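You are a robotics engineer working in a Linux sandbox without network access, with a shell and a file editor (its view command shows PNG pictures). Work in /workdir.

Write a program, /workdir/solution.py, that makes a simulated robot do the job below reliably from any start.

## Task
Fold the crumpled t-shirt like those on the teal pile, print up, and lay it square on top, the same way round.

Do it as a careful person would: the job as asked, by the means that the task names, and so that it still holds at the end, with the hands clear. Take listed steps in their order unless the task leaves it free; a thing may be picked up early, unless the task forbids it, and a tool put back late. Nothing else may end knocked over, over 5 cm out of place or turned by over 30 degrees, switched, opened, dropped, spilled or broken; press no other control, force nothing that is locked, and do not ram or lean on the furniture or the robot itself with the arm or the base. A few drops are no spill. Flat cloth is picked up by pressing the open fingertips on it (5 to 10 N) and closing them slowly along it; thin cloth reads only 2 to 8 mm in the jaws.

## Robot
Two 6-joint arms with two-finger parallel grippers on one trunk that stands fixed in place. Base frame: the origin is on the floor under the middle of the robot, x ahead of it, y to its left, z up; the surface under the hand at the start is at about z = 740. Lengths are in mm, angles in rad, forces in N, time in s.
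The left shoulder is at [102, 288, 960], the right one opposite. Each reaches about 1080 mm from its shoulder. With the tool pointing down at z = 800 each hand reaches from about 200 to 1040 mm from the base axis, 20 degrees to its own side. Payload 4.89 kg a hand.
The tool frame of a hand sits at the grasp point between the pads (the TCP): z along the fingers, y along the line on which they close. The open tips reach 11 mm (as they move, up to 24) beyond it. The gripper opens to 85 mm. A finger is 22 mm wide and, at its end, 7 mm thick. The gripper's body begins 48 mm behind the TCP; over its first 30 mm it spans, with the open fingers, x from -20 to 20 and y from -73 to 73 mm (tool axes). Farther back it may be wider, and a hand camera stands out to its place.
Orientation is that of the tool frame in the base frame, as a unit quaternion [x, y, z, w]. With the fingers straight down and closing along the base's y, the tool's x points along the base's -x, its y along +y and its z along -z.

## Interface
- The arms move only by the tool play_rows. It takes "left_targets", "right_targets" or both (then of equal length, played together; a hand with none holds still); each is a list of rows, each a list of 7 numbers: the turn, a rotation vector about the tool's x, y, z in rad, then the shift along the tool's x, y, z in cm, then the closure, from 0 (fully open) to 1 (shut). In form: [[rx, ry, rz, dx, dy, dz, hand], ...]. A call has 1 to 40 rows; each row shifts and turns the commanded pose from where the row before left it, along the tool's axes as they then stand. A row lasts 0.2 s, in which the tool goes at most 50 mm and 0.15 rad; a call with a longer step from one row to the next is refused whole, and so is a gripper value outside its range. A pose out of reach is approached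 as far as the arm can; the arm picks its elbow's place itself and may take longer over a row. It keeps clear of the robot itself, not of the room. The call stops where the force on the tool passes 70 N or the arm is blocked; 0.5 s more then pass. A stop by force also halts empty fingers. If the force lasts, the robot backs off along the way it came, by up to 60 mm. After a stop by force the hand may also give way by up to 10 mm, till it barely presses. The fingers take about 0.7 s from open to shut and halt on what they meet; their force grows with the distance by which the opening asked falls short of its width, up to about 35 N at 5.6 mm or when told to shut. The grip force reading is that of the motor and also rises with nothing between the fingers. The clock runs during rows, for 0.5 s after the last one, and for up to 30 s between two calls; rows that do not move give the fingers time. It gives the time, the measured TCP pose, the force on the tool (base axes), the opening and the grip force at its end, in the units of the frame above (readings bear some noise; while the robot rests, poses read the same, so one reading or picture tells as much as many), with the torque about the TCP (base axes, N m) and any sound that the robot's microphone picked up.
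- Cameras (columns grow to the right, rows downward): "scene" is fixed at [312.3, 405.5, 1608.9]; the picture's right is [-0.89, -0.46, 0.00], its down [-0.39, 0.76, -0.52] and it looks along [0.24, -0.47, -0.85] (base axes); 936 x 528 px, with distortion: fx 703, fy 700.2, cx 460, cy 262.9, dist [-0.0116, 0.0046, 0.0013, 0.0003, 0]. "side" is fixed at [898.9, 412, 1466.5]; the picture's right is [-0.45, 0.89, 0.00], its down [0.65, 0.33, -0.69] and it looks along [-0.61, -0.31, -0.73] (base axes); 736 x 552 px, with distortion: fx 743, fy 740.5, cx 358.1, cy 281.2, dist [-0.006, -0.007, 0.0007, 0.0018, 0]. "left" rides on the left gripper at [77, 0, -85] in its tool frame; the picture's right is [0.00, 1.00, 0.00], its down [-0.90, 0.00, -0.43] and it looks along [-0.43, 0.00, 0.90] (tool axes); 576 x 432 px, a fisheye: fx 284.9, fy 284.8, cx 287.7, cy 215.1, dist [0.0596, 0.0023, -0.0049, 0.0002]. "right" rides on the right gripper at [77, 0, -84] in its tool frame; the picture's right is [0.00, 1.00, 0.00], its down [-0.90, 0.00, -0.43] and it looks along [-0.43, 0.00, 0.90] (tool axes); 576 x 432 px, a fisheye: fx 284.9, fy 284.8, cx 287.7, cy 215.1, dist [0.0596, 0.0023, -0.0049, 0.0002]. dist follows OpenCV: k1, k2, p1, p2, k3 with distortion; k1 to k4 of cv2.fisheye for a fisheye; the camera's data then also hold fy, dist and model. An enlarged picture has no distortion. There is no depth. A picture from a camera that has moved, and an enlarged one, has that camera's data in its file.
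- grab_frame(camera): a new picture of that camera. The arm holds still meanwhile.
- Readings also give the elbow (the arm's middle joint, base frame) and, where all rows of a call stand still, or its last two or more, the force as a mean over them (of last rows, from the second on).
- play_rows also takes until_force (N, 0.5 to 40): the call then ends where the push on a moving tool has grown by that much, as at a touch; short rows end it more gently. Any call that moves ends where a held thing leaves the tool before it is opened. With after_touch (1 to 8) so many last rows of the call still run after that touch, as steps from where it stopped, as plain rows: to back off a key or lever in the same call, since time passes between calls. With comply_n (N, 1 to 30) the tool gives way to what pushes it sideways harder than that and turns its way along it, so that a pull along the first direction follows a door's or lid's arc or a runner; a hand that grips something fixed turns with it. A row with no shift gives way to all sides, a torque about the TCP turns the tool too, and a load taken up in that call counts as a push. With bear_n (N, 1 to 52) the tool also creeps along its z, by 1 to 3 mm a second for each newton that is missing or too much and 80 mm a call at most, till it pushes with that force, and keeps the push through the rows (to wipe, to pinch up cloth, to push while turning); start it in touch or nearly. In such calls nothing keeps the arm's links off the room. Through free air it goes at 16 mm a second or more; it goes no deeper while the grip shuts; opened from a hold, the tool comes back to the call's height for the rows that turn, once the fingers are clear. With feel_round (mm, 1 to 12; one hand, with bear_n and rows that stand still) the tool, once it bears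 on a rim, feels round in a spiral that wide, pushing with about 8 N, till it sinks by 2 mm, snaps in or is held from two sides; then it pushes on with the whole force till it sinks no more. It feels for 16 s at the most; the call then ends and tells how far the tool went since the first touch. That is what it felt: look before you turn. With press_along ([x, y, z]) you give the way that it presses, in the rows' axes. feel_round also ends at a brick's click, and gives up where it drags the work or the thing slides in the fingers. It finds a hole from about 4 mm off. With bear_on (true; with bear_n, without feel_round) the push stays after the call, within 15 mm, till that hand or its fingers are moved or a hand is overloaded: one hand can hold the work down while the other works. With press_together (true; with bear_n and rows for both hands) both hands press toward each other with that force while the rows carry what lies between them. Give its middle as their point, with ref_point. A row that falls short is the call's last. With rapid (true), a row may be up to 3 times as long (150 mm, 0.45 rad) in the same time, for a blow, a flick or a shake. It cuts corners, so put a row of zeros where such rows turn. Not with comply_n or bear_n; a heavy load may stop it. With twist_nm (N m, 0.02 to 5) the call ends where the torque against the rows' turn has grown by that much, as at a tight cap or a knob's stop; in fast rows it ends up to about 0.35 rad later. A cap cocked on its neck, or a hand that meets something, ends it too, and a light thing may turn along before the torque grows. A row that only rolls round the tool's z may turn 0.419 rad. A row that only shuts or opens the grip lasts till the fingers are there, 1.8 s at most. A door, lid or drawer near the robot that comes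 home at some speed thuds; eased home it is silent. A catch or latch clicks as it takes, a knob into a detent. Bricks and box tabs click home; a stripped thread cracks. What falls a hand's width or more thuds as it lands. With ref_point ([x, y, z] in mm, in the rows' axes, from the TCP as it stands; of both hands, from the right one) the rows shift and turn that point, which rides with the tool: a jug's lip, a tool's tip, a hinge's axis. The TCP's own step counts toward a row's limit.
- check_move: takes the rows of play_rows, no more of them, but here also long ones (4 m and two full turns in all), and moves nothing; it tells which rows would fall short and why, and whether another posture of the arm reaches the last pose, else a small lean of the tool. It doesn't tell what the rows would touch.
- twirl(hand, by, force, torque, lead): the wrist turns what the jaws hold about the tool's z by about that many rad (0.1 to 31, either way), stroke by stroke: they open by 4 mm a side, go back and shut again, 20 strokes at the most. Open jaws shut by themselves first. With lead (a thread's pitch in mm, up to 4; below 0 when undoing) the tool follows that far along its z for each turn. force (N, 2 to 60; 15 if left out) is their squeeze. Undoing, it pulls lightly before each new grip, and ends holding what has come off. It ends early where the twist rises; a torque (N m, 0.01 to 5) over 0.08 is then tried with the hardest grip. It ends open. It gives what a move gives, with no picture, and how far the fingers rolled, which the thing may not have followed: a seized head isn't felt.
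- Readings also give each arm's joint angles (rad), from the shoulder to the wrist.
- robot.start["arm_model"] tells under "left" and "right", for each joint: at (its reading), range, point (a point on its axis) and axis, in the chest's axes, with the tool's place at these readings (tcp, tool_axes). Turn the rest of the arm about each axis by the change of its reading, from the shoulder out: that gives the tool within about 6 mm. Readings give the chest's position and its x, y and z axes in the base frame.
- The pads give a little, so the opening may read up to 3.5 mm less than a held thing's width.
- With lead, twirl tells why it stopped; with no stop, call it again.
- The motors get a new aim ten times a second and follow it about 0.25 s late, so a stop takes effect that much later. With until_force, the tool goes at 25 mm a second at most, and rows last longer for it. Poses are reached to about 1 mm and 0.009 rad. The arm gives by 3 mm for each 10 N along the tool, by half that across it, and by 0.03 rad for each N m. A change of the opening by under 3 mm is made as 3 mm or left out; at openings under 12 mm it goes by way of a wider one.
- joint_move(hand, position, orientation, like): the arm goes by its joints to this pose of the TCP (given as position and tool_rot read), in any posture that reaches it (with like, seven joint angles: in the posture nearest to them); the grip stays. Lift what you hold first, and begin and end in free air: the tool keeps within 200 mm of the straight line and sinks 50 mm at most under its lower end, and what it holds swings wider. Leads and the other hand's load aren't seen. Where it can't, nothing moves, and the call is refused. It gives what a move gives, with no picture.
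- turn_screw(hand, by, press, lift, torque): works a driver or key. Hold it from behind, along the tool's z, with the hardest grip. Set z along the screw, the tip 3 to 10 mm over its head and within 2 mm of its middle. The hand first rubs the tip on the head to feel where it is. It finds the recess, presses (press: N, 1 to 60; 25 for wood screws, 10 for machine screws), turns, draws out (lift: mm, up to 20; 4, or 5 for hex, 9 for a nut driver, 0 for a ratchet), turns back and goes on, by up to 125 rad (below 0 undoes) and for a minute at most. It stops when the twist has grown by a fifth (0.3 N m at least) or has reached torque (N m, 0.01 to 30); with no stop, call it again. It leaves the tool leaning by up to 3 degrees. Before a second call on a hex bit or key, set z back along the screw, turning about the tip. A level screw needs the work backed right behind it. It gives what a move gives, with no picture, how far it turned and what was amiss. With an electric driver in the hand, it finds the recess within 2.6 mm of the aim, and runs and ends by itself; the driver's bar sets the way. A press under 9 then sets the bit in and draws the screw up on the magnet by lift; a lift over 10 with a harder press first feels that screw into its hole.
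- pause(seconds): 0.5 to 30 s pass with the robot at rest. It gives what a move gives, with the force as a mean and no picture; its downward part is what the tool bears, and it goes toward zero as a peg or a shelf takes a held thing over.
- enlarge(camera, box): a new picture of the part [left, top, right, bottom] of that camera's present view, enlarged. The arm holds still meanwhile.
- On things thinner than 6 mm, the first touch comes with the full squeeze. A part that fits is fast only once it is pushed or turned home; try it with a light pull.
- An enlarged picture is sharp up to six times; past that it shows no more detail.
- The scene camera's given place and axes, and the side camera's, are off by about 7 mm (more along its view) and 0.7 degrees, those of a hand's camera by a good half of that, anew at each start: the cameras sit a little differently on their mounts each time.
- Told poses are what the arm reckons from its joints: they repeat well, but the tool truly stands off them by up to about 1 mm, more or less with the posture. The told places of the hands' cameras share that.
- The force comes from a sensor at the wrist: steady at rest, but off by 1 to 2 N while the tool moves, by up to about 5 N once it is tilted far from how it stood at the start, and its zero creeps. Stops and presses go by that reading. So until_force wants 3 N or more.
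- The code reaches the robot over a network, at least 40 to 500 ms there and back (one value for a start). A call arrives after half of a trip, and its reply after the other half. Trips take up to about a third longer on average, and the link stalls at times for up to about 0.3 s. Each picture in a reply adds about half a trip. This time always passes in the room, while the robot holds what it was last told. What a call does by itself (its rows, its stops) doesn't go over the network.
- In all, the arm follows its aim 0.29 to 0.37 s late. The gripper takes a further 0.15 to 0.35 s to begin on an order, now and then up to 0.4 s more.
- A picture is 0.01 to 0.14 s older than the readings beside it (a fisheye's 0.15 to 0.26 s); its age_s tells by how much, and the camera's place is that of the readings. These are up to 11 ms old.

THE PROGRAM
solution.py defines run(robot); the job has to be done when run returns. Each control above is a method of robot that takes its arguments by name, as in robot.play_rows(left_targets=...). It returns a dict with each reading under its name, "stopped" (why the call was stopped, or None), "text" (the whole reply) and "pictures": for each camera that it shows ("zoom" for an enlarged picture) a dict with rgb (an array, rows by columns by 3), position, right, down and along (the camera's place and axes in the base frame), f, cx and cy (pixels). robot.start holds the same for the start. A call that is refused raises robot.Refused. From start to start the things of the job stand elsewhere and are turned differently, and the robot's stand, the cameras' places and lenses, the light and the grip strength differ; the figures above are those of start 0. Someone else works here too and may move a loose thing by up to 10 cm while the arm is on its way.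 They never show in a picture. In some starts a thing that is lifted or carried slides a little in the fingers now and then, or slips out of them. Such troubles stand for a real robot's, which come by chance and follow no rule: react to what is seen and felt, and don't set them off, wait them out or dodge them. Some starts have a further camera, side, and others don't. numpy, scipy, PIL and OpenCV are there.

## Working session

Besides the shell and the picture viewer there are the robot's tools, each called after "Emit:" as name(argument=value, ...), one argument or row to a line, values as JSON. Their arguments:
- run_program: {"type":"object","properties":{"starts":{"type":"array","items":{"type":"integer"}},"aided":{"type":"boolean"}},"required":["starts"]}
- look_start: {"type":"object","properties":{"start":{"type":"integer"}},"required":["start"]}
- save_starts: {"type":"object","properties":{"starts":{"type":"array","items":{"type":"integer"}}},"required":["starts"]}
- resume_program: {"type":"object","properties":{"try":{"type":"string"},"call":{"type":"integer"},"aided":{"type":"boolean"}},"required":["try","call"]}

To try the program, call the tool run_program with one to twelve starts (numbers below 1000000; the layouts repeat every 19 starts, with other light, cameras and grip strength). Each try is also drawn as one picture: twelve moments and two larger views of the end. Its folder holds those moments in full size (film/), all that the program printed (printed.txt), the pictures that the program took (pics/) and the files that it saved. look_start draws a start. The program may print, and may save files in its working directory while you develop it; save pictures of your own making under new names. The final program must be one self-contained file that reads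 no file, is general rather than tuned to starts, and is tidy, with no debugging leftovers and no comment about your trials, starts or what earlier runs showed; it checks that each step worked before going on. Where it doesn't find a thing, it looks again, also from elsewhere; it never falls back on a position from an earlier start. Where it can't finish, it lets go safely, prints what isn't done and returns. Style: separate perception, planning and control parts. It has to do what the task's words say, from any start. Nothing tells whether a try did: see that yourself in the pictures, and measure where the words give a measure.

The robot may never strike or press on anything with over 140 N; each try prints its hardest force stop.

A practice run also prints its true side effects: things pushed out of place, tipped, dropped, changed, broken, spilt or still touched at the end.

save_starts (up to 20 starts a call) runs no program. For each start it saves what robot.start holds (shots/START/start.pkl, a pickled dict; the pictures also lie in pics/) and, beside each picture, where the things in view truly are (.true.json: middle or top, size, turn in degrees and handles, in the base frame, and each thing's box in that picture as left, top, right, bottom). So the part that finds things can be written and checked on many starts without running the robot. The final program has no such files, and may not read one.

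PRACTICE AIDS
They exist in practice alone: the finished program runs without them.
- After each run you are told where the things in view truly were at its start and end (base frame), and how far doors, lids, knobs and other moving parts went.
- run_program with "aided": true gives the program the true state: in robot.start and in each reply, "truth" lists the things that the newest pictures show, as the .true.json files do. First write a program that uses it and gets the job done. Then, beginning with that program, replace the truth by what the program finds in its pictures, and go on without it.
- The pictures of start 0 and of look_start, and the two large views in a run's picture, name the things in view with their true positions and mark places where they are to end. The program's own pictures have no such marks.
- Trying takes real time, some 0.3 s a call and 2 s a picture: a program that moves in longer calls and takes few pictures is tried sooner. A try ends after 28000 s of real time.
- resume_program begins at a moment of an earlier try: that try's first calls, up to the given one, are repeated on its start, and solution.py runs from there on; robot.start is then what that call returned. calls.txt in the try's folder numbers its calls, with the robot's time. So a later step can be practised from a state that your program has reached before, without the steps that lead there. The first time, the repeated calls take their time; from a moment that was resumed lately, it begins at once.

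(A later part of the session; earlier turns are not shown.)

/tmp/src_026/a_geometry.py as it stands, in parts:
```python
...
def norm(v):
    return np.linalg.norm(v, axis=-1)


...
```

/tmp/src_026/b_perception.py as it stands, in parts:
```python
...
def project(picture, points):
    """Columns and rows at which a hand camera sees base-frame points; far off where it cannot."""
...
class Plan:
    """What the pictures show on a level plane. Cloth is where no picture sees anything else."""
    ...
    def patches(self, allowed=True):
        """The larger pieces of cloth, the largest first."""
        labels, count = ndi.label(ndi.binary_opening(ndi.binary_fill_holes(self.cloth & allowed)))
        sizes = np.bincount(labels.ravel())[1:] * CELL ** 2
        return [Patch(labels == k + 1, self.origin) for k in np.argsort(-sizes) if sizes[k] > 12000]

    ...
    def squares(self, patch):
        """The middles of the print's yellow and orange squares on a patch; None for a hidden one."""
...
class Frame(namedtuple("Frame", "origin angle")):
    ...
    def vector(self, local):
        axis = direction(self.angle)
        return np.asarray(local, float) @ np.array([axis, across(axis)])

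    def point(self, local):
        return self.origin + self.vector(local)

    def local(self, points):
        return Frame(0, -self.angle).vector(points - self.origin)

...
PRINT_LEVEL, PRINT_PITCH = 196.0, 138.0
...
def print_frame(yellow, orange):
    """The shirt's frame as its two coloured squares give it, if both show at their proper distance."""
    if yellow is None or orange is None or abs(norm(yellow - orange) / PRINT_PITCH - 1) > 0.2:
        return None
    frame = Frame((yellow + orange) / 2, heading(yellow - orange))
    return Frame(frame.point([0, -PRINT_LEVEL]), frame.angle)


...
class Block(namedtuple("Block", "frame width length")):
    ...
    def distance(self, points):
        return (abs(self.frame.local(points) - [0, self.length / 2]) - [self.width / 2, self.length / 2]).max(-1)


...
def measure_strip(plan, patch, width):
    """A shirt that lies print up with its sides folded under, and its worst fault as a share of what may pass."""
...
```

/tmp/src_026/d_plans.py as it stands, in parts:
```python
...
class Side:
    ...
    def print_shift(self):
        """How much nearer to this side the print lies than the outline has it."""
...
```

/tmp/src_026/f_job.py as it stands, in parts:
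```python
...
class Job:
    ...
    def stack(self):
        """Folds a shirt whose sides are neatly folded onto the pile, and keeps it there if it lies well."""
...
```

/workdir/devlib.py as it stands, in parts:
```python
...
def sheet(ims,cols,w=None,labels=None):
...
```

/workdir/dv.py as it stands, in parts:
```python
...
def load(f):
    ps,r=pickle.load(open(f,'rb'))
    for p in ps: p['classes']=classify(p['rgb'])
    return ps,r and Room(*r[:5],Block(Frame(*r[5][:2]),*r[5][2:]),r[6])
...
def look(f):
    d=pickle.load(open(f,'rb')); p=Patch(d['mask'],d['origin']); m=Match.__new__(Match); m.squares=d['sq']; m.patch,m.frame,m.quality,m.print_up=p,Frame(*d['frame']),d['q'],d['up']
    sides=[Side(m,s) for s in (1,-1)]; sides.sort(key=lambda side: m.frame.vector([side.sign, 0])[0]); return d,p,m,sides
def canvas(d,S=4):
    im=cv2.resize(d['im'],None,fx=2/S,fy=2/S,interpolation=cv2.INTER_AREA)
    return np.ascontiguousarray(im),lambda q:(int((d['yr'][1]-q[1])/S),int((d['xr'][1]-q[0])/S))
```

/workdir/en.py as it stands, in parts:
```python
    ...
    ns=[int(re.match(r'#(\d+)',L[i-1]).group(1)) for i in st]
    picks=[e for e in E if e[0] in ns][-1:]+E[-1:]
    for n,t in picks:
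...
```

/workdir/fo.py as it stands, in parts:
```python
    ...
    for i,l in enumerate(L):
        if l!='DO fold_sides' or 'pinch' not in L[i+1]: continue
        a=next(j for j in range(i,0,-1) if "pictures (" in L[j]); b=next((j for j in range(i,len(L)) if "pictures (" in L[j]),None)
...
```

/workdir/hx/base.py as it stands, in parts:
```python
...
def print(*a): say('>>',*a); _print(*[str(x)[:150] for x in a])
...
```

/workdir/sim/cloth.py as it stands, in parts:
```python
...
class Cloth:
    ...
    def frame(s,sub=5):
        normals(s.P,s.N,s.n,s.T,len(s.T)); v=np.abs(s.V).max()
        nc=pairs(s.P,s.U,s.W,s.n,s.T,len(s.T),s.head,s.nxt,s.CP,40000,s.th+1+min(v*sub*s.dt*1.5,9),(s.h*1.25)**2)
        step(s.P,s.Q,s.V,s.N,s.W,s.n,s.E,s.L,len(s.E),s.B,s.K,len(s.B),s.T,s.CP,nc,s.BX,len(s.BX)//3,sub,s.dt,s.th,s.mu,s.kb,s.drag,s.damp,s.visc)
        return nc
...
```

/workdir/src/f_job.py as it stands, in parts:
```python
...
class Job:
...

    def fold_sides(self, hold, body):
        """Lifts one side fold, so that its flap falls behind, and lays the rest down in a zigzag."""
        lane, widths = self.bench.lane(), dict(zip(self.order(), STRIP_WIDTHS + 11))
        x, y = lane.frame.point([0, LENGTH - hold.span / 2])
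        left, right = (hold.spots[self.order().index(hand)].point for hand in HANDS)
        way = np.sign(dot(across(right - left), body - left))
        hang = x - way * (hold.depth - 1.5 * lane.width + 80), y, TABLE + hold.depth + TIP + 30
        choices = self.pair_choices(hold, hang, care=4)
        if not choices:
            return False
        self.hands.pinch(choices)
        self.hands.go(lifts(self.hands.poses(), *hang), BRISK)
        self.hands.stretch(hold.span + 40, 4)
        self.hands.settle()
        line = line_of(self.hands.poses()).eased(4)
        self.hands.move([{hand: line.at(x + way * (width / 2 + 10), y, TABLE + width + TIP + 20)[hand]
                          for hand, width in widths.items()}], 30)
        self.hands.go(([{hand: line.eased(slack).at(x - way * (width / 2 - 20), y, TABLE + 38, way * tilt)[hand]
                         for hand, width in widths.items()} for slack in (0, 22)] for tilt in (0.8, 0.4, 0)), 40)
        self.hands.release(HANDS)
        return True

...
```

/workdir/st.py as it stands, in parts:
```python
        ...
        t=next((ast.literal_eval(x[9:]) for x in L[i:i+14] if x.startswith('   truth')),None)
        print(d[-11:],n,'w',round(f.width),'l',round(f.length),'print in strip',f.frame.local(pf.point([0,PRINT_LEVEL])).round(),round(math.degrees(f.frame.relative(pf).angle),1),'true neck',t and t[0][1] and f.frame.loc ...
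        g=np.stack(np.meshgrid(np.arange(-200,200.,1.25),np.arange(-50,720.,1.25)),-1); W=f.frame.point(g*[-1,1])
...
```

```bash
cd /workdir; export OMP_NUM_THREADS=1; python3 - <<'EOF'
s=open('en.py').read()
s=s.replace("ns=[int(re.match(r'#(\\d+)',L[i-1]).group(1)) for i in st]","ns=[next(int(re.match(r'#(\\d+)',L[j]).group(1)) for j in range(i,0,-1) if L[j].startswith('#')) for i in st]")
s=s.replace("picks=[e for e in E if e[0] in ns][-1:]+E[-1:]","picks=[e for e in E if e[0] in ns]")
open('en.py','w').write(s)
EOF
python3 en.py runs/026_start40 runs/026_start46 runs/026_start50 runs/026_start52 runs/026_start54; grep -h -A1 STACK runs/026_start*/log.txt | grep STACK | cut -c1-170; tail -3 runs/026_start50/log.txt | cut -c1-400
```

```text
STACK 0.74 print [-22. -15.] -0.1 box [-156. -197.] [145. 187.] W 301 pile [286. 356.] jut [5, 10, 2]
STACK 0.74 print [-22. -15.] -0.1 box [-154. -196.] [144. 185.] W 297 pile [286. 356.] jut [1, 6, 1]
STACK 0.92 print [-28.  -6.] -1.0 box [-164. -183.] [145. 197.] W 309 pile [284. 355.] jut [3, 4, 1]
STACK 0.92 print [-28.  -6.] -1.0 box [-164. -184.] [146. 196.] W 309 pile [284. 355.] jut [3, 5, 1]
STACK 0.92 print [ 12. -21.] 2.2 box [-144. -205.] [155. 188.] W 299 pile [282. 356.] jut [3, 3, 7]
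STACK 0.65 print [ 12. -21.] 2.2 box [-146. -197.] [152. 193.] W 299 pile [282. 356.] jut [4, 5, 6]
STACK 0.93 print [ 11. -21.] 0.1 box [-154. -205.] [144. 190.] W 298 pile [280. 356.] jut [5, 3, 7]
STACK 0.78 print [ 11. -21.] 0.1 box [-140. -200.] [151. 182.] W 291 pile [280. 356.] jut [1, 1, 2]
STACK 1.09 print [11. -0.] 2.6 box [-142. -196.] [162. 202.] W 304 pile [285. 355.] jut [7, 5, 5]
STACK 1.51 print [7. 7.] -0.2 box [-155. -172.] [147. 203.] W 301 pile [285. 355.] jut [7, 5, 3]
STACK 0.87 print [13. -4.] 1.4 box [-144. -194.] [155. 198.] W 299 pile [285. 355.] jut [3, 3, 2]
STACK 0.87 print [13. -4.] 1.4 box [-137. -192.] [155. 197.] W 292 pile [285. 355.] jut [1, 3, 2]
#119 pictures ['right']
pile [ 445. -633.] 89.7 moved [-1.  1.]
STACK 0.65 print [ 12. -21.] 2.2 box [-146. -197.] [152. 193.] W 299 pile [282. 356.] jut [4, 5, 6]
```

View /workdir/v/a.png

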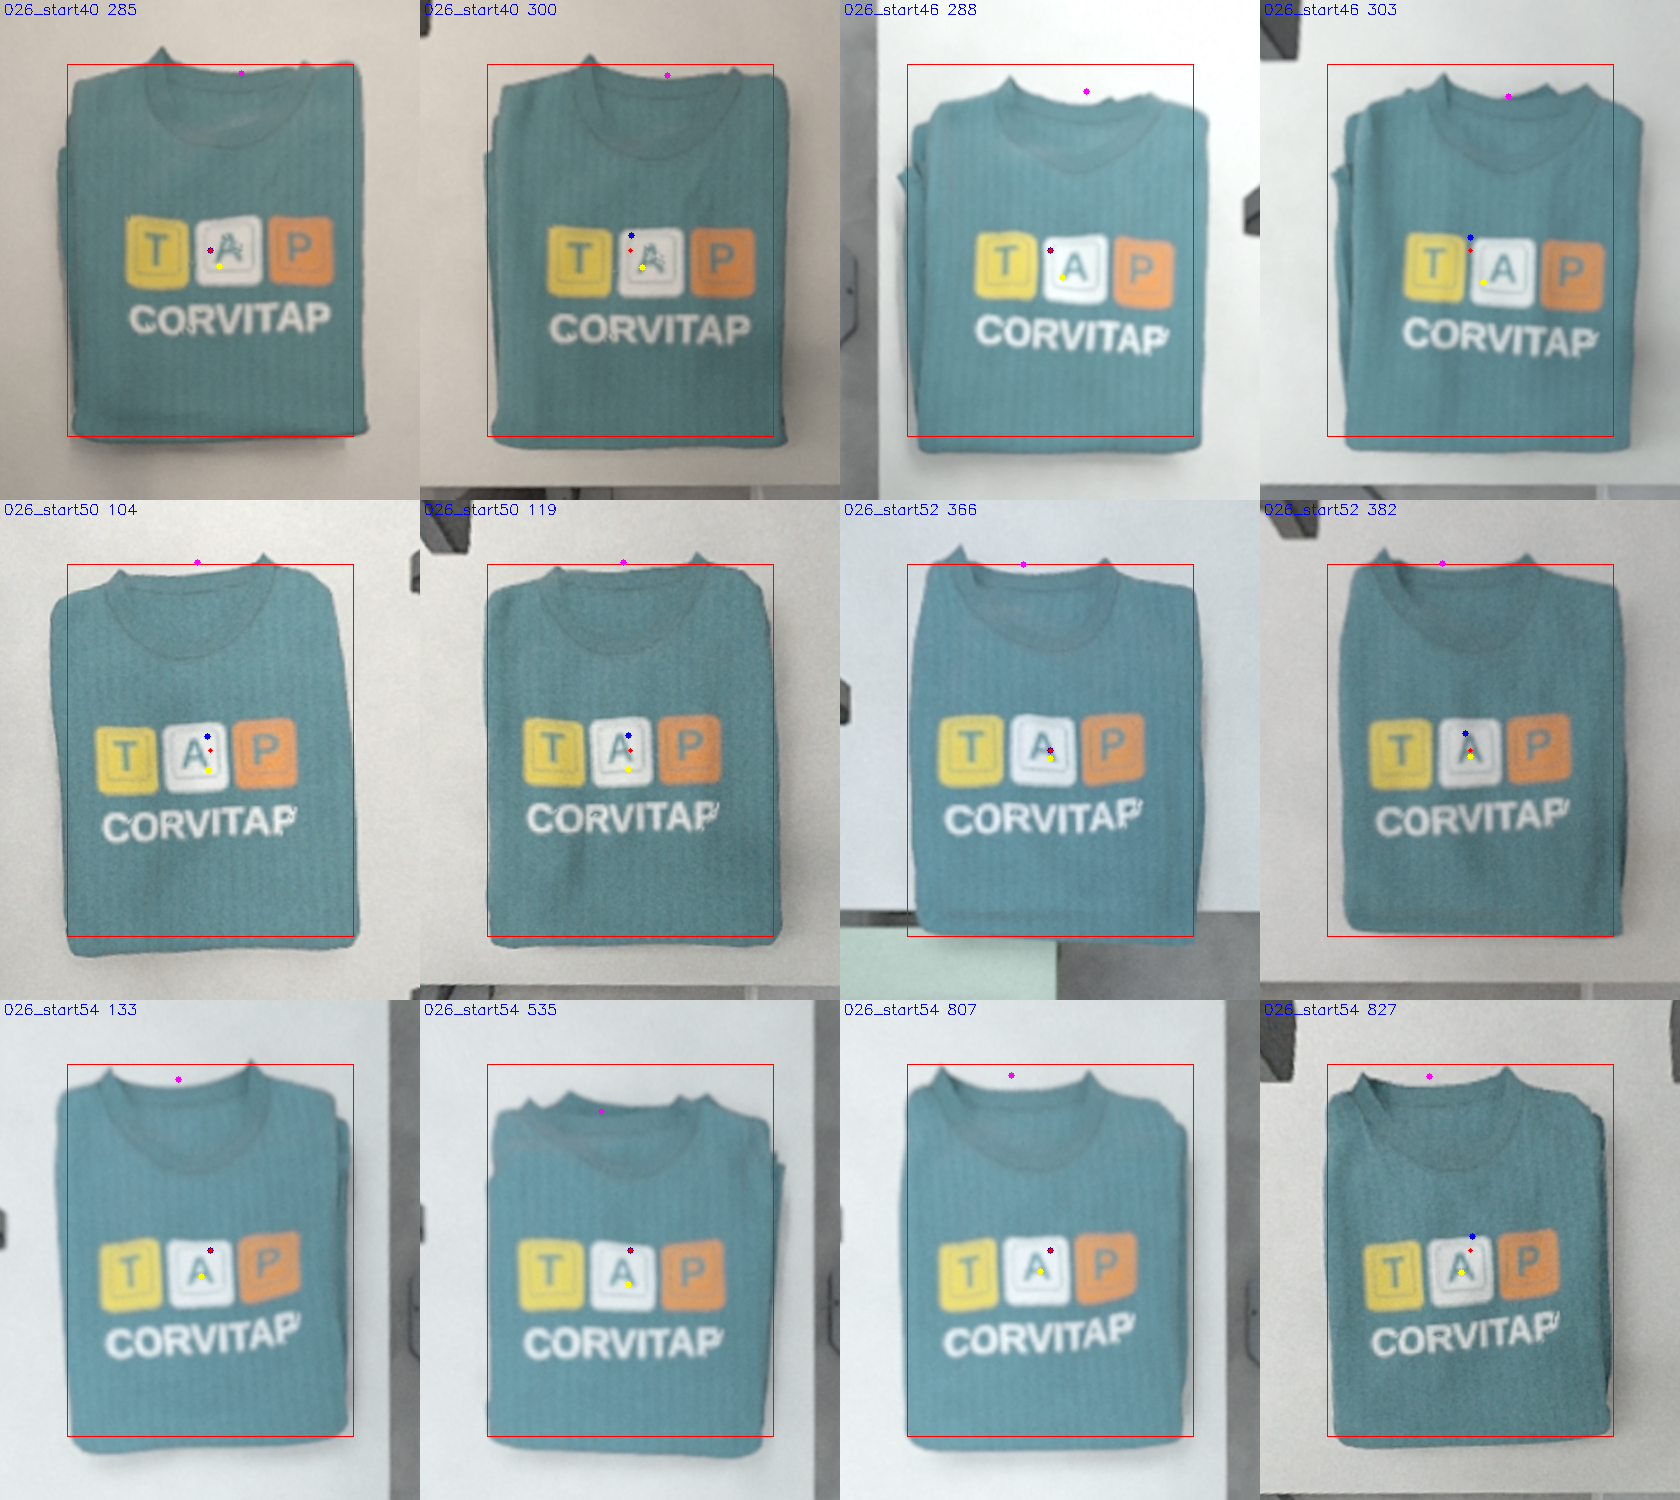

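```bash
cd /workdir; for s in 40 46 50; do grep "   truth" runs/026_start$s/log.txt | sed -n '1p;$p' | cut -c1-300; done; ls runs/026_start50 | grep -v pkl | head -20; grep -h "   truth" runs/026_start50/log.txt | tail -12 | cut -c1-250; python3 -c "
import json
t=json.load(open('/workdir/shots/12/pics/000_scene.true.json')) if False else None
import glob
f=glob.glob('/workdir/shots/12/**/*scene*.true.json',recursive=True)[0]; print(json.dumps(json.load(open(f)))[:1800])"
```

```text
   truth [[[582.0, 185.0, 781.0], [718.0, 149.0, 749.0]], [[502.0, -324.0, 769.0], None], [[519.0, -319.0, 749.0], None]]
   truth [[[479.0, -329.0, 790.0], [671.0, -354.0, 781.0]], [[496.0, -317.0, 769.0], None], [[511.0, -318.0, 749.0], None]]
   truth [[[764.0, 43.0, 781.0], [889.0, -21.0, 749.0]], [[702.0, -474.0, 769.0], None], [[719.0, -469.0, 749.0], None]]
   truth [[[669.0, -488.0, 789.0], [855.0, -513.0, 781.0]], [[701.0, -475.0, 769.0], None], [[714.0, -475.0, 749.0], None]]
   truth [[[535.0, -89.0, 781.0], [675.0, -84.0, 749.0]], [[452.0, -624.0, 769.0], None], [[469.0, -619.0, 749.0], None]]
   truth [[[430.0, -626.0, 790.0], [637.0, -621.0, 780.0]], [[449.0, -628.0, 769.0], None], [[464.0, -626.0, 749.0], None]]
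calls.txt
film
film.png
log.txt
pics
printed.txt
solution.py
   truth [[[535.0, -89.0, 781.0], [675.0, -84.0, 749.0]], [[452.0, -624.0, 769.0], None], [[469.0, -619.0, 749.0], None]]
   truth [[[464.0, -104.0, 758.0], [426.0, 150.0, 758.0]], [[452.0, -624.0, 769.0], None], [[469.0, -619.0, 749.0], None]]
   truth [[[725.0, 36.0, 744.0], [757.0, 340.0, 742.0]], [[452.0, -624.0, 769.0], None], [[469.0, -619.0, 749.0], None]]
   truth [[[523.0, 248.0, 747.0], [515.0, 555.0, 742.0]], [[452.0, -624.0, 769.0], None], [[469.0, -619.0, 749.0], None]]
   truth [[[523.0, 248.0, 747.0], [515.0, 555.0, 742.0]], [[450.0, -377.0, 769.0], None], [[463.0, -376.0, 749.0], None]]
   truth [[[523.0, 248.0, 747.0], [515.0, 555.0, 742.0]], [[534.0, -307.0, 769.0], None], [[531.0, -293.0, 749.0], None]]
   truth [[[532.0, -327.0, 790.0], [521.0, -119.0, 780.0]], [[534.0, -307.0, 769.0], None], [[531.0, -293.0, 749.0], None]]
   truth [[[430.0, -626.0, 790.0], [637.0, -621.0, 780.0]], [[449.0, -628.0, 769.0], None], [[464.0, -626.0, 749.0], None]]
{"time_s": 0.0, "things": [{"name": "teal t-shirt", "centre": [535.0, -89.0, 781.0], "corners": [[392.0, -61.0, 752.0], [532.0, -203.0, 769.0], [675.0, -77.0, 742.0], [541.0, 31.0, 751.0]], "top_z": 881.0, "own_corners": [[395.0, -59.0, 742.0], [533.0, -71.0, 741.0], [457.0, -174.0, 743.0], [458.0, -17.0, 741.0]], "lies_open": 0.13, "neck": [675.0, -84.0, 749.0], "box": [374, 212, 531, 397]}, {"name": "folded teal t-shirt", "centre": [452.0, -624.0, 769.0], "size": [286.0, 372.0, 20.0], "yaw": -89.0, "tilt": 0, "foot_top_z": [760.0, 779.0], "box": [686, 149, 933, 385]}, {"name": "folded teal t-shirt", "centre": [469.0, -619.0, 749.0], "size": [286.0, 372.0, 20.0], "yaw": -91.0, "tilt": 0, "foot_top_z": [736.0, 762.0], "box": [680, 174, 785, 384]}]}
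```

```bash
cd /workdir; export OMP_NUM_THREADS=1; cat kn.py | head -40; cat sv.py; cat src/c_arms.py | sed -n 60,172p; ls /tmp/looks | grep 026_start46 | head -30
```

```text
"""kn.py dir... : hem corner before each first open_out, and the result"""
from dv import *
ims=[]
for d in sys.argv[1:]:
    L=open(d+'/log.txt').read().split('\n'); mir='DO change_sides' in L
    for i,l in enumerate(L):
        if l!='DO open_out' or 'pinch' not in L[i+1]: continue
        prev=[x for x in L[:i] if x.startswith('DO') and x!='DO open_out' or x=='DO open_out']
        if prev[-1]!='DO draw_out': continue
        a=next(j for j in range(i,0,-1) if "pictures (" in L[j]); b=next((j for j in range(i,len(L)) if "pictures (" in L[j]),None)
        if b is None: continue
        nx=next(x for x in L[i:i+12] if 'pinch n3' in x); P={h:np.array([int(x),int(y)]) for h,x,y in re.findall(r'([lr])\[(-?\d+), (-?\d+),',nx)}
        q=P['l' if mir else 'r']
        for j in (a,b):
            n=int(re.match(r'#(\d+)',L[j]).group(1)); ps,room=load(f'{d}/p{n:03d}.pkl')
            if j==a: c=q+[-80,-90 if mir else 90]; s=1.5
            else:
                plan=Plan(ps,(room.front-12,room.right),(room.back,room.left)); c=plan.patches(room.pile.distance(plan.grid)>30)[0].centre; s=3.3
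            xr=(c[0]-110*s,c[0]+110*s); yr=(c[1]-125*s,c[1]+125*s)
            im=ortho(ps[np.argmin([norm(p['position'][:2]-c) for p in ps])],744,xr,yr,s,False)[:220,:250]; im=np.ascontiguousarray((255*np.clip(im/150.,0,1)**.9).astype('u1'))
            if j==a: cv2.circle(im,(int((yr[1]-q[1])/s),int((xr[1]-q[0])/s)),2,(255,0,255),-1)
            cv2.putText(im,f'{d[-11:]} {n}',(3,14),0,.45,(255,0,0),1); ims.append(im)
cv2.imwrite('v/a.png',sheet(ims,6))
"""sv.py dir[:from:to]... : cached looks with the pinches that followed"""
from dv import *
import os
ims=[]; S=float(os.environ.get('S',4)); C=int(os.environ.get('C',8))
for d in sys.argv[1:]:
    d,*rg=d.split(':'); L=open(d+'/log.txt').read().split('\n'); tag=d.split('/')[-1]
    for i,l in enumerate(L):
        if "pictures ('left', 'right')" not in l: continue
        n=int(re.match(r'#(\d+)',l).group(1)); f=f'/tmp/looks/{tag}_{n:03d}.pkl'
        if not os.path.exists(f) or rg and not int(rg[0])<=n<=int(rg[1]): continue
        im,px=canvas(pickle.load(open(f,'rb')),S)
        j=next((k for k in range(i+1,len(L)) if "pictures ('left'," in L[k]),len(L)); pn=[x for x in L[i:j] if 'pinch n3' in x]
        for h,*q in re.findall(r'([lr])\[(-?\d+), (-?\d+),',pn[0] if pn else ''): cv2.circle(im,px([int(v) for v in q]),3,(255,0,255) if h=='r' else (0,255,255),-1)
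        cv2.putText(im,f'{tag[9:]} {n} '+' '.join(g for x in pn[:3] for g in re.findall(r'gap (\S+)',x)),(3,12),0,.42,(255,0,0),1); ims.append(im[:int(.94*len(im))])
cv2.imwrite('v/a.png',sheet(ims,min(C,len(ims))))
        upper = self.upper * (np.sin(lift)[..., None] * outward + np.cos(lift)[..., None] * UP)
        inward = -self.side * self.offset * sideways
        chain = ([inward + upper * t for t in (0.1, 0.4, 0.7, 1)] + [upper + inward / 2]
                 + [upper + (end - upper) * t for t in (0, 0.2, 0.4, 0.6, 0.8, 1)] + [end + inward])
        hand = point[..., None, :] + self.HAND_SPHERES[:, :3] @ np.swapaxes(axes, -1, -2)
        return joints, np.concatenate([self.base + np.stack(chain, -2), hand], -2), reached

    def lean(self, points, axes):
        """The orientations, leant outward just as far as reaching the points needs."""
        angles = np.linspace(0, 1.7, 35)
        hinge = unit(np.cross(points - self.base, UP))
        leant = rotation(hinge[:, None] * angles[:, None]) @ axes[:, None]
        slacks = np.maximum.accumulate(self.slack(points[:, None], leant), axis=1)
        needed = [np.interp(20, row[:row.argmax() + 1], angles[:row.argmax() + 1]) for row in slacks]
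        return rotation(hinge * np.array(needed)[:, None]) @ axes


class Paths:
    """Turns legs (hand -> Pose, None keeping a part) into short steps that are checked in the room."""

    def __init__(self, start):
        self.arms = {hand: Arm(start, hand) for hand in HANDS}
        self.room = None

    def clearance(self, spheres):
        """The least distance of an arm from the table, the pile and the walls."""
        room, (x, y, z) = self.room, np.moveaxis(spheres, -1, 0)
        if room is None:
            return np.full(x.shape[:-1], np.inf)
        from_pile = np.maximum(room.pile.distance(spheres[..., :2]), z - room.pile_top)
        gaps = np.minimum.reduce([z - room.height, room.back - x, y - room.right, from_pile])
        return (gaps - Arm.RADII).min(-1)

    def feasible(self, hand, point, axes):
        joints, spheres, reached = self.arms[hand].solve(point, axes)
        return joints, reached & (self.clearance(spheres) > 8)

    def exact(self, ways):
        """Those of the ways (lists of legs) for which no hand has to lean."""
        return (way for way in ways
                if all(self.arms[hand].slack(pose.point, pose.axes) > 20 for leg in way for hand, pose in leg.items()))

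    def in_view(self, hand, poses):
        """Chains of spheres round what a hand's camera sees of the robot: its fingers and the other arm."""
        own, other = poses[hand], poses[OTHER[hand]]
        fingers = [np.c_[own.point + np.array([[0, side * 47, 9], [0, side * 56, -30]]) @ own.axes.T, [13, 16]]
                   for side in (1, -1)]
        arm = np.c_[self.arms[OTHER[hand]].solve(other.point, other.axes)[1], Arm.RADII]
        return fingers + [np.vstack([arm[:12], arm[:11:-1], vec(other.point, 45)])]

    def first(self, now, options):
        """The first list of legs that the arms can follow from the poses `now`; None if there is none."""
        for legs in options:
            try:
                self.tracks(now, legs)
                return legs
            except Trouble:
                continue
        return None

    def tracks(self, now, legs):
        """Close-set poses for both hands from their poses `now` through the legs."""
        dense = {hand: [[part] for part in now[hand]] for hand in HANDS}
        for leg in legs:
            moves = {}
            for hand in HANDS:
                first = Pose(*(parts[-1] for parts in dense[hand]))
                last = Pose(*(a if b is None else b for a, b in zip(first, leg.get(hand, Pose()))))
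                moves[hand] = first, last, turn_between(first.axes, last.axes)
            count = int(max(max(norm(b.point - a.point) / 15, norm(turn) / 0.05)
                            for a, b, turn in moves.values())) + 1
            share = np.arange(1, count + 1)[:, None] / count
            for hand, (first, last, turn) in moves.items():
                dense[hand][0].extend(first.point + (last.point - first.point) * share)
                dense[hand][1].extend(first.axes @ rotation(turn * share))
                dense[hand][2].extend([last.gap] * count)
        tracks = {}
        for hand, parts in dense.items():
            points, axes, gaps = map(np.array, parts)
            if np.ptp(points, axis=0).any():
                axes[1:] = self.arms[hand].lean(points[1:], axes[1:])
            tracks[hand] = Pose(points, axes, gaps)
        self.check(tracks)
        return tracks

    def check(self, tracks):
        """A path may leave a tight spot, but it may not enter one."""
        spheres = {}
        for hand, track in tracks.items():
            joints, spheres[hand], reached = self.arms[hand].solve(track.point, track.axes)
            if (~reached[1:] & reached[:-1]).any() or abs(np.diff(joints, axis=0)).max() > 1:
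                raise Trouble(f"the {hand} hand cannot reach that far")
            clear = self.clearance(spheres[hand])
            if clear.min() < min(5, clear[0] - 3):
                raise Trouble(f"the {hand} arm would touch the room")
        apart = norm(spheres["left"][:, :, None] - spheres["right"][:, None]) - Arm.RADII[:, None] - Arm.RADII
        if apart.min() < min(30, apart[0].min() - 3):
            raise Trouble("the arms would meet")

    @staticmethod
    def thin(tracks, step):
        """The tracks in even rows of at most `step` mm."""
        turns = {hand: turn_between(t.axes[:-1], t.axes[1:]) for hand, t in tracks.items()}
        cost = np.max([np.maximum(norm(np.diff(t.point, axis=0)) / step, norm(turns[hand]) / (0.0029 * step))
                       for hand, t in tracks.items()], axis=0)
        total = np.r_[0, np.cumsum(cost + 1e-6)]
        marks = np.interp(np.linspace(0, total[-1], math.ceil(total[-1]) + 1), total, np.arange(len(total)))
        index = np.minimum(marks.astype(int), len(cost) - 1)
        share = (marks - index)[:, None]
        return {hand: Pose(t.point[index] * (1 - share) + t.point[index + 1] * share,
                           t.axes[index] @ rotation(turns[hand][index] * share), t.gap[index + 1])
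                for hand, t in tracks.items()}

026_start46_013.pkl
026_start46_032.pkl
026_start46_044.pkl
026_start46_056.pkl
026_start46_067.pkl
026_start46_085.pkl
026_start46_096.pkl
026_start46_118.pkl
026_start46_136.pkl
026_start46_159.pkl
026_start46_170.pkl
026_start46_188.pkl
026_start46_206.pkl
026_start46_217.pkl
026_start46_229.pkl
026_start46_241.pkl
026_start46_253.pkl
```

```bash
cd /workdir; export OMP_NUM_THREADS=1; S=2.6 C=4 python3 sv.py runs/026_start46:85:96 runs/026_start40:105:118 runs/026_start52:133:146 runs/026_start52:32:44; python3 -c "
import cv2; print(cv2.imread('/workdir/v/a.png').shape)"
```

```text
(578, 1416, 3)
```

View /workdir/v/a.png

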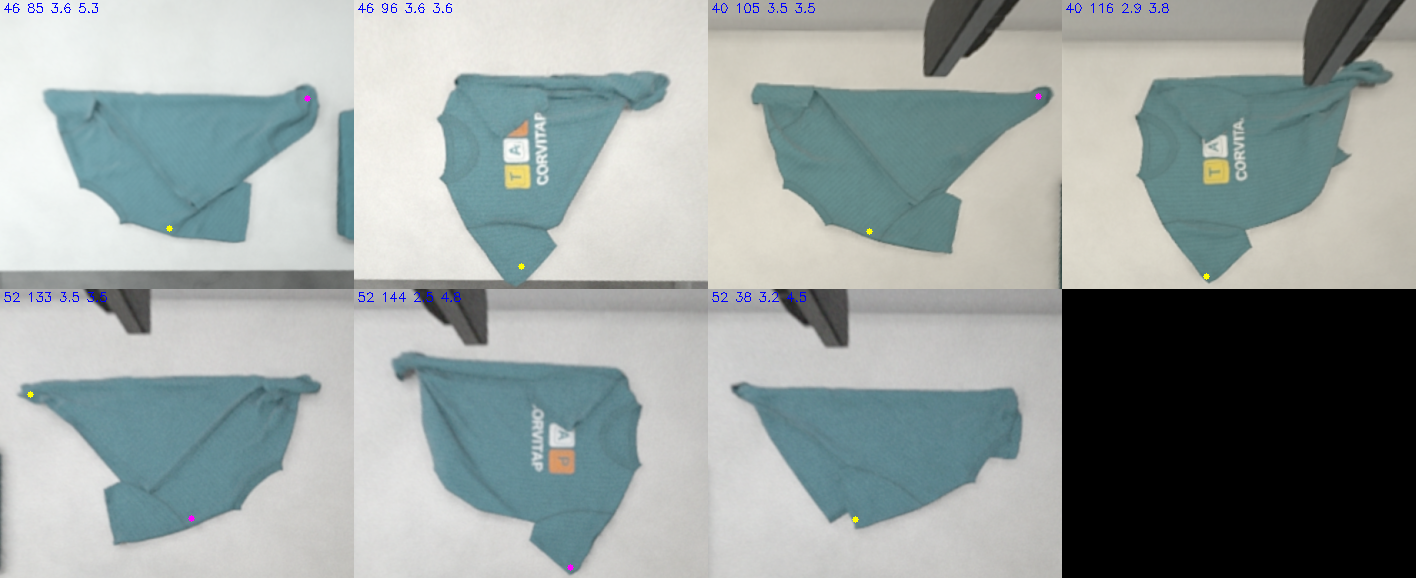

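```bash
cd /workdir; export OMP_NUM_THREADS=1; cat > co.py <<'EOF'
"""co.py dir... : collar offset of each strip"""
from dv import *
import ast
ims=[]
for d in sys.argv[1:]:
    L=open(d+'/log.txt').read().split('\n')
    for i,l in enumerate(L):
        if not l.startswith('folded'): continue
        n=next(int(re.match(r'#(\d+)',L[j]).group(1)) for j in range(i,0,-1) if "pictures ('left', 'right')" in L[j])
        ps,room=load(f'{d}/p{n:03d}.pkl'); plan=Plan(ps,(room.front-12,room.right),(room.back,room.left)); patch=plan.patches(room.pile.distance(plan.grid)>30)[0]
        s,flaw=measure_strip(plan,patch,271)
        if not s or flaw>2: continue
        far=np.sign(s.frame.vector([1,0])[0]); pr=s.frame.local(print_frame(*plan.squares(patch)).point([0,PRINT_LEVEL]))[0]*far
        t=next((ast.literal_eval(x[9:]) for x in L[i:i+8] if x.startswith('   truth')),None)
        o=s.frame.local(patch.outline); 
        tips=[o[(o[:,1]<80)&(g*o[:,0]>15)] for g in (1,-1)]; tips=[q[q[:,1].argmin()] for q in tips]
        top=o[(o[:,1]>70)&(o[:,1]<130)]; mid=(top[:,0].max()+top[:,0].min())/2
        j=next(j for j in range(i,0,-1) if L[j]=='DO fold_sides'); P=[x for x in L[j:i] if 'fold_sides' in x and x.startswith('#')]
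        print(d[-11:],n,'flaw',round(flaw,2),'w',round(s.width),'wtop',round(np.ptp(top[:,0])),'print far',round(pr),'tips',np.round(tips).tolist(),'collar far',round((tips[0][0]+tips[1][0])/2*far),'topmid',round(mid*far),'true neck',t and round((s.frame.local(np.array(t[0][1][:2]))-s.frame.local(np.array(t[0][0][:2])))[0]*far))
        g=np.stack(np.meshgrid(np.arange(-180,180.,1.5),np.arange(-40,320.,1.5)),-1); W=s.frame.point(g*[far,1]); p=ps[np.argmin([norm(p['position'][:2]-s.frame.origin) for p in ps])]
        u,v=project(p,np.dstack([W,np.full(W.shape[:2],746.)])); im=cv2.remap(np.ascontiguousarray(p['rgb'][:,:,::-1]),u.astype('f4'),v.astype('f4'),cv2.INTER_CUBIC); im=(255*(im/255.)**.6).astype('u1')
        cv2.putText(im,f'{d[-11:]} {n}',(3,14),0,.45,(255,0,0),1); ims.append(im)
cv2.imwrite('v/a.png',sheet(ims,6))
EOF
python3 co.py runs/026_start* runs/023_start*
```

```text
026_start40 250 flaw 0.47 w 265 wtop 264 print far 11 tips [[71.0, 10.0], [-78.0, 8.0]] collar far 4 topmid -3 true neck 8
026_start46 253 flaw 0.79 w 271 wtop 267 print far 9 tips [[71.0, 22.0], [-90.0, 16.0]] collar far 9 topmid -1 true neck 14
026_start50 69 flaw 0.51 w 274 wtop 274 print far -9 tips [[80.0, 9.0], [-50.0, 9.0]] collar far -15 topmid -2 true neck -2
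026_start52 330 flaw 0.71 w 262 wtop 252 print far 8 tips [[98.0, 17.0], [-49.0, 19.0]] collar far 25 topmid 1 true neck 40
026_start54 98 flaw 0.42 w 264 wtop 262 print far 0 tips [[94.0, 4.0], [-60.0, 4.0]] collar far 17 topmid -2 true neck 18
026_start54 500 flaw 0.6 w 264 wtop 258 print far 4 tips [[103.0, 43.0], [-58.0, 27.0]] collar far 22 topmid 0 true neck 30
026_start54 772 flaw 0.7 w 259 wtop 258 print far 4 tips [[103.0, 3.0], [-52.0, 6.0]] collar far 26 topmid -1 true neck 26
023_start20 137 flaw 0.83 w 273 wtop 269 print far -20 tips [[87.0, 9.0], [-65.0, 9.0]] collar far -11 topmid -2 true neck -10
```

View /workdir/v/a.png

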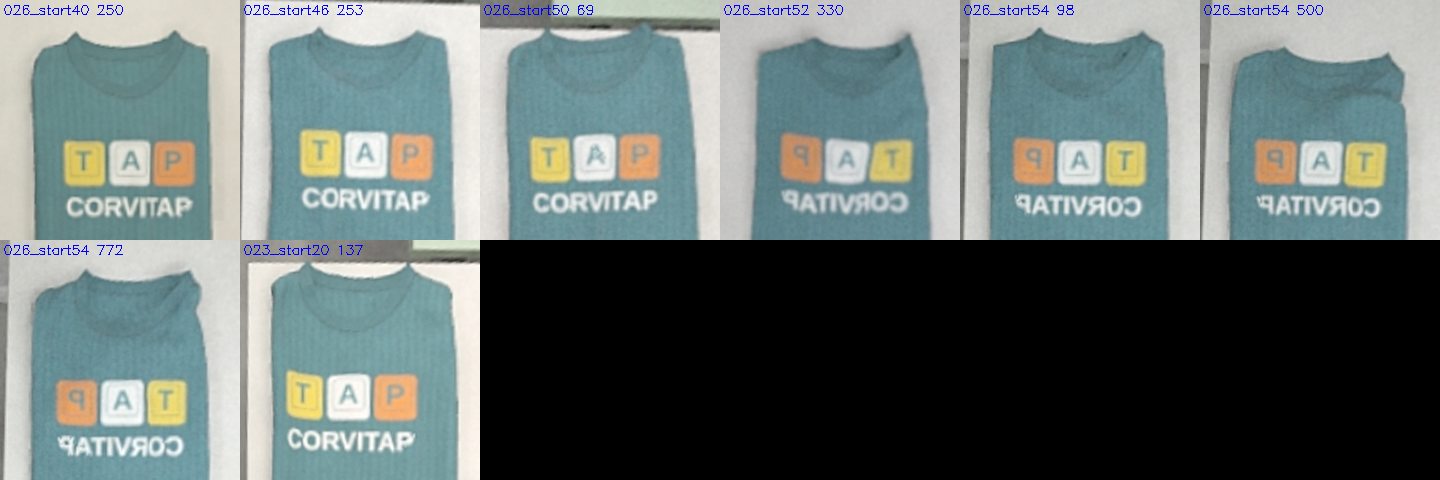

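```bash
cd /workdir; export OMP_NUM_THREADS=1; cat > co2.py <<'EOF'
from dv import *
ims=[]
for d in sys.argv[1:]:
    L=open(d+'/log.txt').read().split('\n'); mir='DO change_sides' in L; tag=d.split('/')[-1]
    for i,l in enumerate(L):
        if l!='DO fold_sides' or 'pinch' not in L[i+1]: continue
        n=next(int(re.match(r'#(\d+)',L[j]).group(1)) for j in range(i,0,-1) if "pictures ('left', 'right')" in L[j])
        dd,p,m,sides=look(f'/tmp/looks/{tag}_{n:03d}.pkl')
        nx=next(x for x in L[i:i+12] if 'pinch n3' in x); P={h:np.array([int(x),int(y)]) for h,x,y in re.findall(r'([lr])\[(-?\d+), (-?\d+),',nx)}
        c,h=(P['r'],P['l']) if mir else (P['l'],P['r'])
        s=min((s for s in sides if s.shoulder and s.hem),key=lambda s:norm(s.shoulder.point([s.sign*135,40])-c))
        neck=[s.shoulder.local(t[0])*[s.sign,1] for t in p.tips() if abs(s.shoulder.local(t[0])[1])<50 and abs(s.shoulder.local(t[0])[0])<120]
        res=next((x for x in L[i:i+25] if x.startswith('folded')),'')
        print(tag[4:],n,'sign',s.sign,'near' if s is sides[0] else 'far','pinch',(s.shoulder.local(c)*[s.sign,1]).round(),(s.hem.local(h)*[s.sign,1]).round(),'shift',round(s.print_shift()),'neck',np.round(neck).tolist(),re.findall(r'gap (\S+)',nx),res[res.find('w '):])
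        im,px=canvas(dd,3)
        for q in (c,h): cv2.circle(im,px(q),3,(255,0,255),-1)
        cv2.putText(im,f'{tag[9:]} {n}',(3,12),0,.42,(255,0,0),1); ims.append(im)
cv2.imwrite('v/a.png',sheet(ims,5))
EOF
python3 co2.py runs/026_start*; grep -A9 "DO fold_sides" runs/026_start54/log.txt | tail -10 | cut -c1-200;  grep -A9 "DO fold_sides" runs/026_start40/log.txt | tail -10 | cut -c1-200
```

```text
start40 238 sign 1 near pinch [137.  60.] [129. 650.] shift 2 neck [[67.0, 6.0], [-86.0, 1.0]] ['3.5', '3.5'] w 265 W 274 l 687 off -11 skew -1.8 box 0.94 flaw 0.47
start46 241 sign 1 near pinch [134.  58.] [126. 650.] shift -1 neck [[65.0, 5.0], [-87.0, 6.0]] ['3.6', '3.6'] w 271 W 288 l 687 off -9 skew -3.4 box 0.9 flaw 0.79
start50 53 sign 1 near pinch [146.  65.] [139. 652.] shift 18 neck [[-66.0, -4.0], [90.0, 11.0]] ['3.6', '3.3'] w 274 W 285 l 677 off 9 skew 2.0 box 0.93 flaw 0.51
start52 317 sign -1 near pinch [146.  63.] [139. 649.] shift 16 neck [[77.0, 5.0], [-75.0, 2.0]] ['4.0', '2.5'] w 262 W 277 l 682 off 8 skew 1.0 box 0.9 flaw 0.71
start54 86 sign -1 near pinch [145.  63.] [136. 648.] shift 15 neck [[-70.0, -2.0], [86.0, 9.0]] ['3.2', '3.2'] w 264 W 274 l 679 off 0 skew 1.4 box 0.94 flaw 0.42
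start54 488 sign -1 near pinch [144.  64.] [135. 652.] shift 13 neck [[-71.0, -5.0], [84.0, 8.0]] ['3.2', '2.5'] w 264 W 276 l 693 off 4 skew 2.1 box 0.92 flaw 0.6
start54 759 sign -1 near pinch [148.  67.] [139. 651.] shift 21 neck [[81.0, 8.0], [-71.0, -0.0]] ['3.6', '3.6'] w 259 W 268 l 680 off 4 skew 1.2 box 0.94 flaw 0.7
DO fold_sides
#760 fold_sides/pinch n6 real 10233 clk 1643.5  l[629, 108, 790] F[1.3, -0.6, 0.9] gap 48.5 gf 0.1 r[617, -479, 791] F[0.8, 0.3, -0.8] gap 48.5 gf 0.1
#761 fold_sides/pinch n2 real 10237 clk 1644.6  l[630, 108, 768] F[0.4, -0.9, 0.7] gap 48.5 gf 0.0 r[620, -482, 767] F[0.4, 0.6, -0.6] gap 48.5 gf 0.0
#762 fold_sides/pinch n3 real 10307 clk 1652.9  l[631, 108, 767] F[-0.1, -0.2, 6.7] gap 3.6 gf 12.7 r[621, -482, 766] F[-1.0, 1.3, 7.0] gap 3.6 gf 9.9
#763 pinch/tighten n2 real 10325 clk 1654.9  r[620, -482, 767] F[0.4, 0.9, 2.4] gap 2.9 gf 42.4
#764 fold_sides n7 real 10351 clk 1658.0  l[440, -75, 1299] F[0.6, -1.9, -0.1] gap 3.6 gf 11.9 r[439, -668, 1297] F[0.4, 1.1, -1.0] gap 2.9 gf 42.8
#765 fold_sides/stretch n2 real 10363 clk 1659.9 stopped in row 2 (right hand): the force on the tool changed by as muc l[439, -53, 1298] F[0.8, -4.7, 0.9] gap 3.6 gf 12.8 r[439, -690, 1298] F[0.6, 3.
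#766 fold_sides n14 real 10394 clk 1665.0  l[753, -56, 1058] F[1.0, -4.4, 0.3] gap 3.6 gf 11.9 r[761, -689, 1075] F[0.4, 3.7, -1.6] gap 2.9 gf 43.8
#767 fold_sides n11 real 10420 clk 1667.9  l[492, -64, 776] F[0.2, -3.0, 2.1] gap 3.2 gf 11.1 r[481, -679, 778] F[-1.0, 0.7, -1.7] gap 2.5 gf 43.1
#768 fold_sides/release n1 real 10431 clk 1670.6  l[492, -64, 776] F[0.0, -1.4, 4.4] gap 48.1 gf 0.0 r[481, -678, 777] F[-1.2, -0.1, -1.2] gap 48.5 gf 0.0
DO fold_sides
#239 fold_sides/pinch n5 real 3842 clk 584.2  l[621, 572, 790] F[0.0, 0.4, 0.0] gap 48.0 gf 0.1 r[614, -32, 791] F[-0.5, 0.4, -0.3] gap 48.3 gf 0.1
#240 fold_sides/pinch n2 real 3846 clk 585.6  l[620, 569, 768] F[-0.3, -0.1, 0.7] gap 48.0 gf 0.1 r[613, -31, 768] F[-0.4, 0.2, -0.3] gap 48.3 gf 0.0
#241 fold_sides/pinch n3 real 3915 clk 593.9  l[622, 570, 766] F[0.9, 0.1, 6.2] gap 3.5 gf 13.0 r[614, -31, 767] F[0.1, 0.3, 7.6] gap 3.5 gf 13.1
#242 fold_sides n7 real 3940 clk 597.2  l[363, 678, 1287] F[-0.1, -0.7, -0.9] gap 3.5 gf 11.5 r[366, 78, 1288] F[0.0, 0.9, -1.2] gap 3.2 gf 13.0
#243 fold_sides/stretch n2 real 3954 clk 599.3 stopped in row 2 (left hand): the force on the tool changed by as much l[364, 697, 1287] F[0.0, -3.2, -0.9] gap 3.5 gf 11.9 r[365, 60, 1288] F[-0.2, 3.5,
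#244 fold_sides n13 real 3989 clk 604.9  l[676, 695, 1075] F[-0.3, -2.9, -0.4] gap 3.5 gf 11.8 r[666, 62, 1057] F[-0.2, 2.9, -1.0] gap 2.9 gf 10.7
#245 fold_sides n11 real 4017 clk 608.2  l[395, 686, 776] F[1.1, -0.6, 2.6] gap 3.5 gf 11.3 r[404, 73, 778] F[-1.2, -1.2, 2.1] gap 2.9 gf 9.7
#246 fold_sides/release n1 real 4032 clk 610.3  l[396, 686, 777] F[0.7, -0.4, 2.3] gap 47.7 gf 0.2 r[404, 73, 778] F[-1.6, -1.7, 1.9] gap 48.0 gf 0.1
#247 fold_sides/release n2 real 4037 clk 612.7  l[395, 686, 846] F[0.7, -0.6, 2.0] gap 47.7 gf 0.1 r[404, 74, 847] F[-1.3, -1.9, 1.3] gap 48.0 gf 0.2
```

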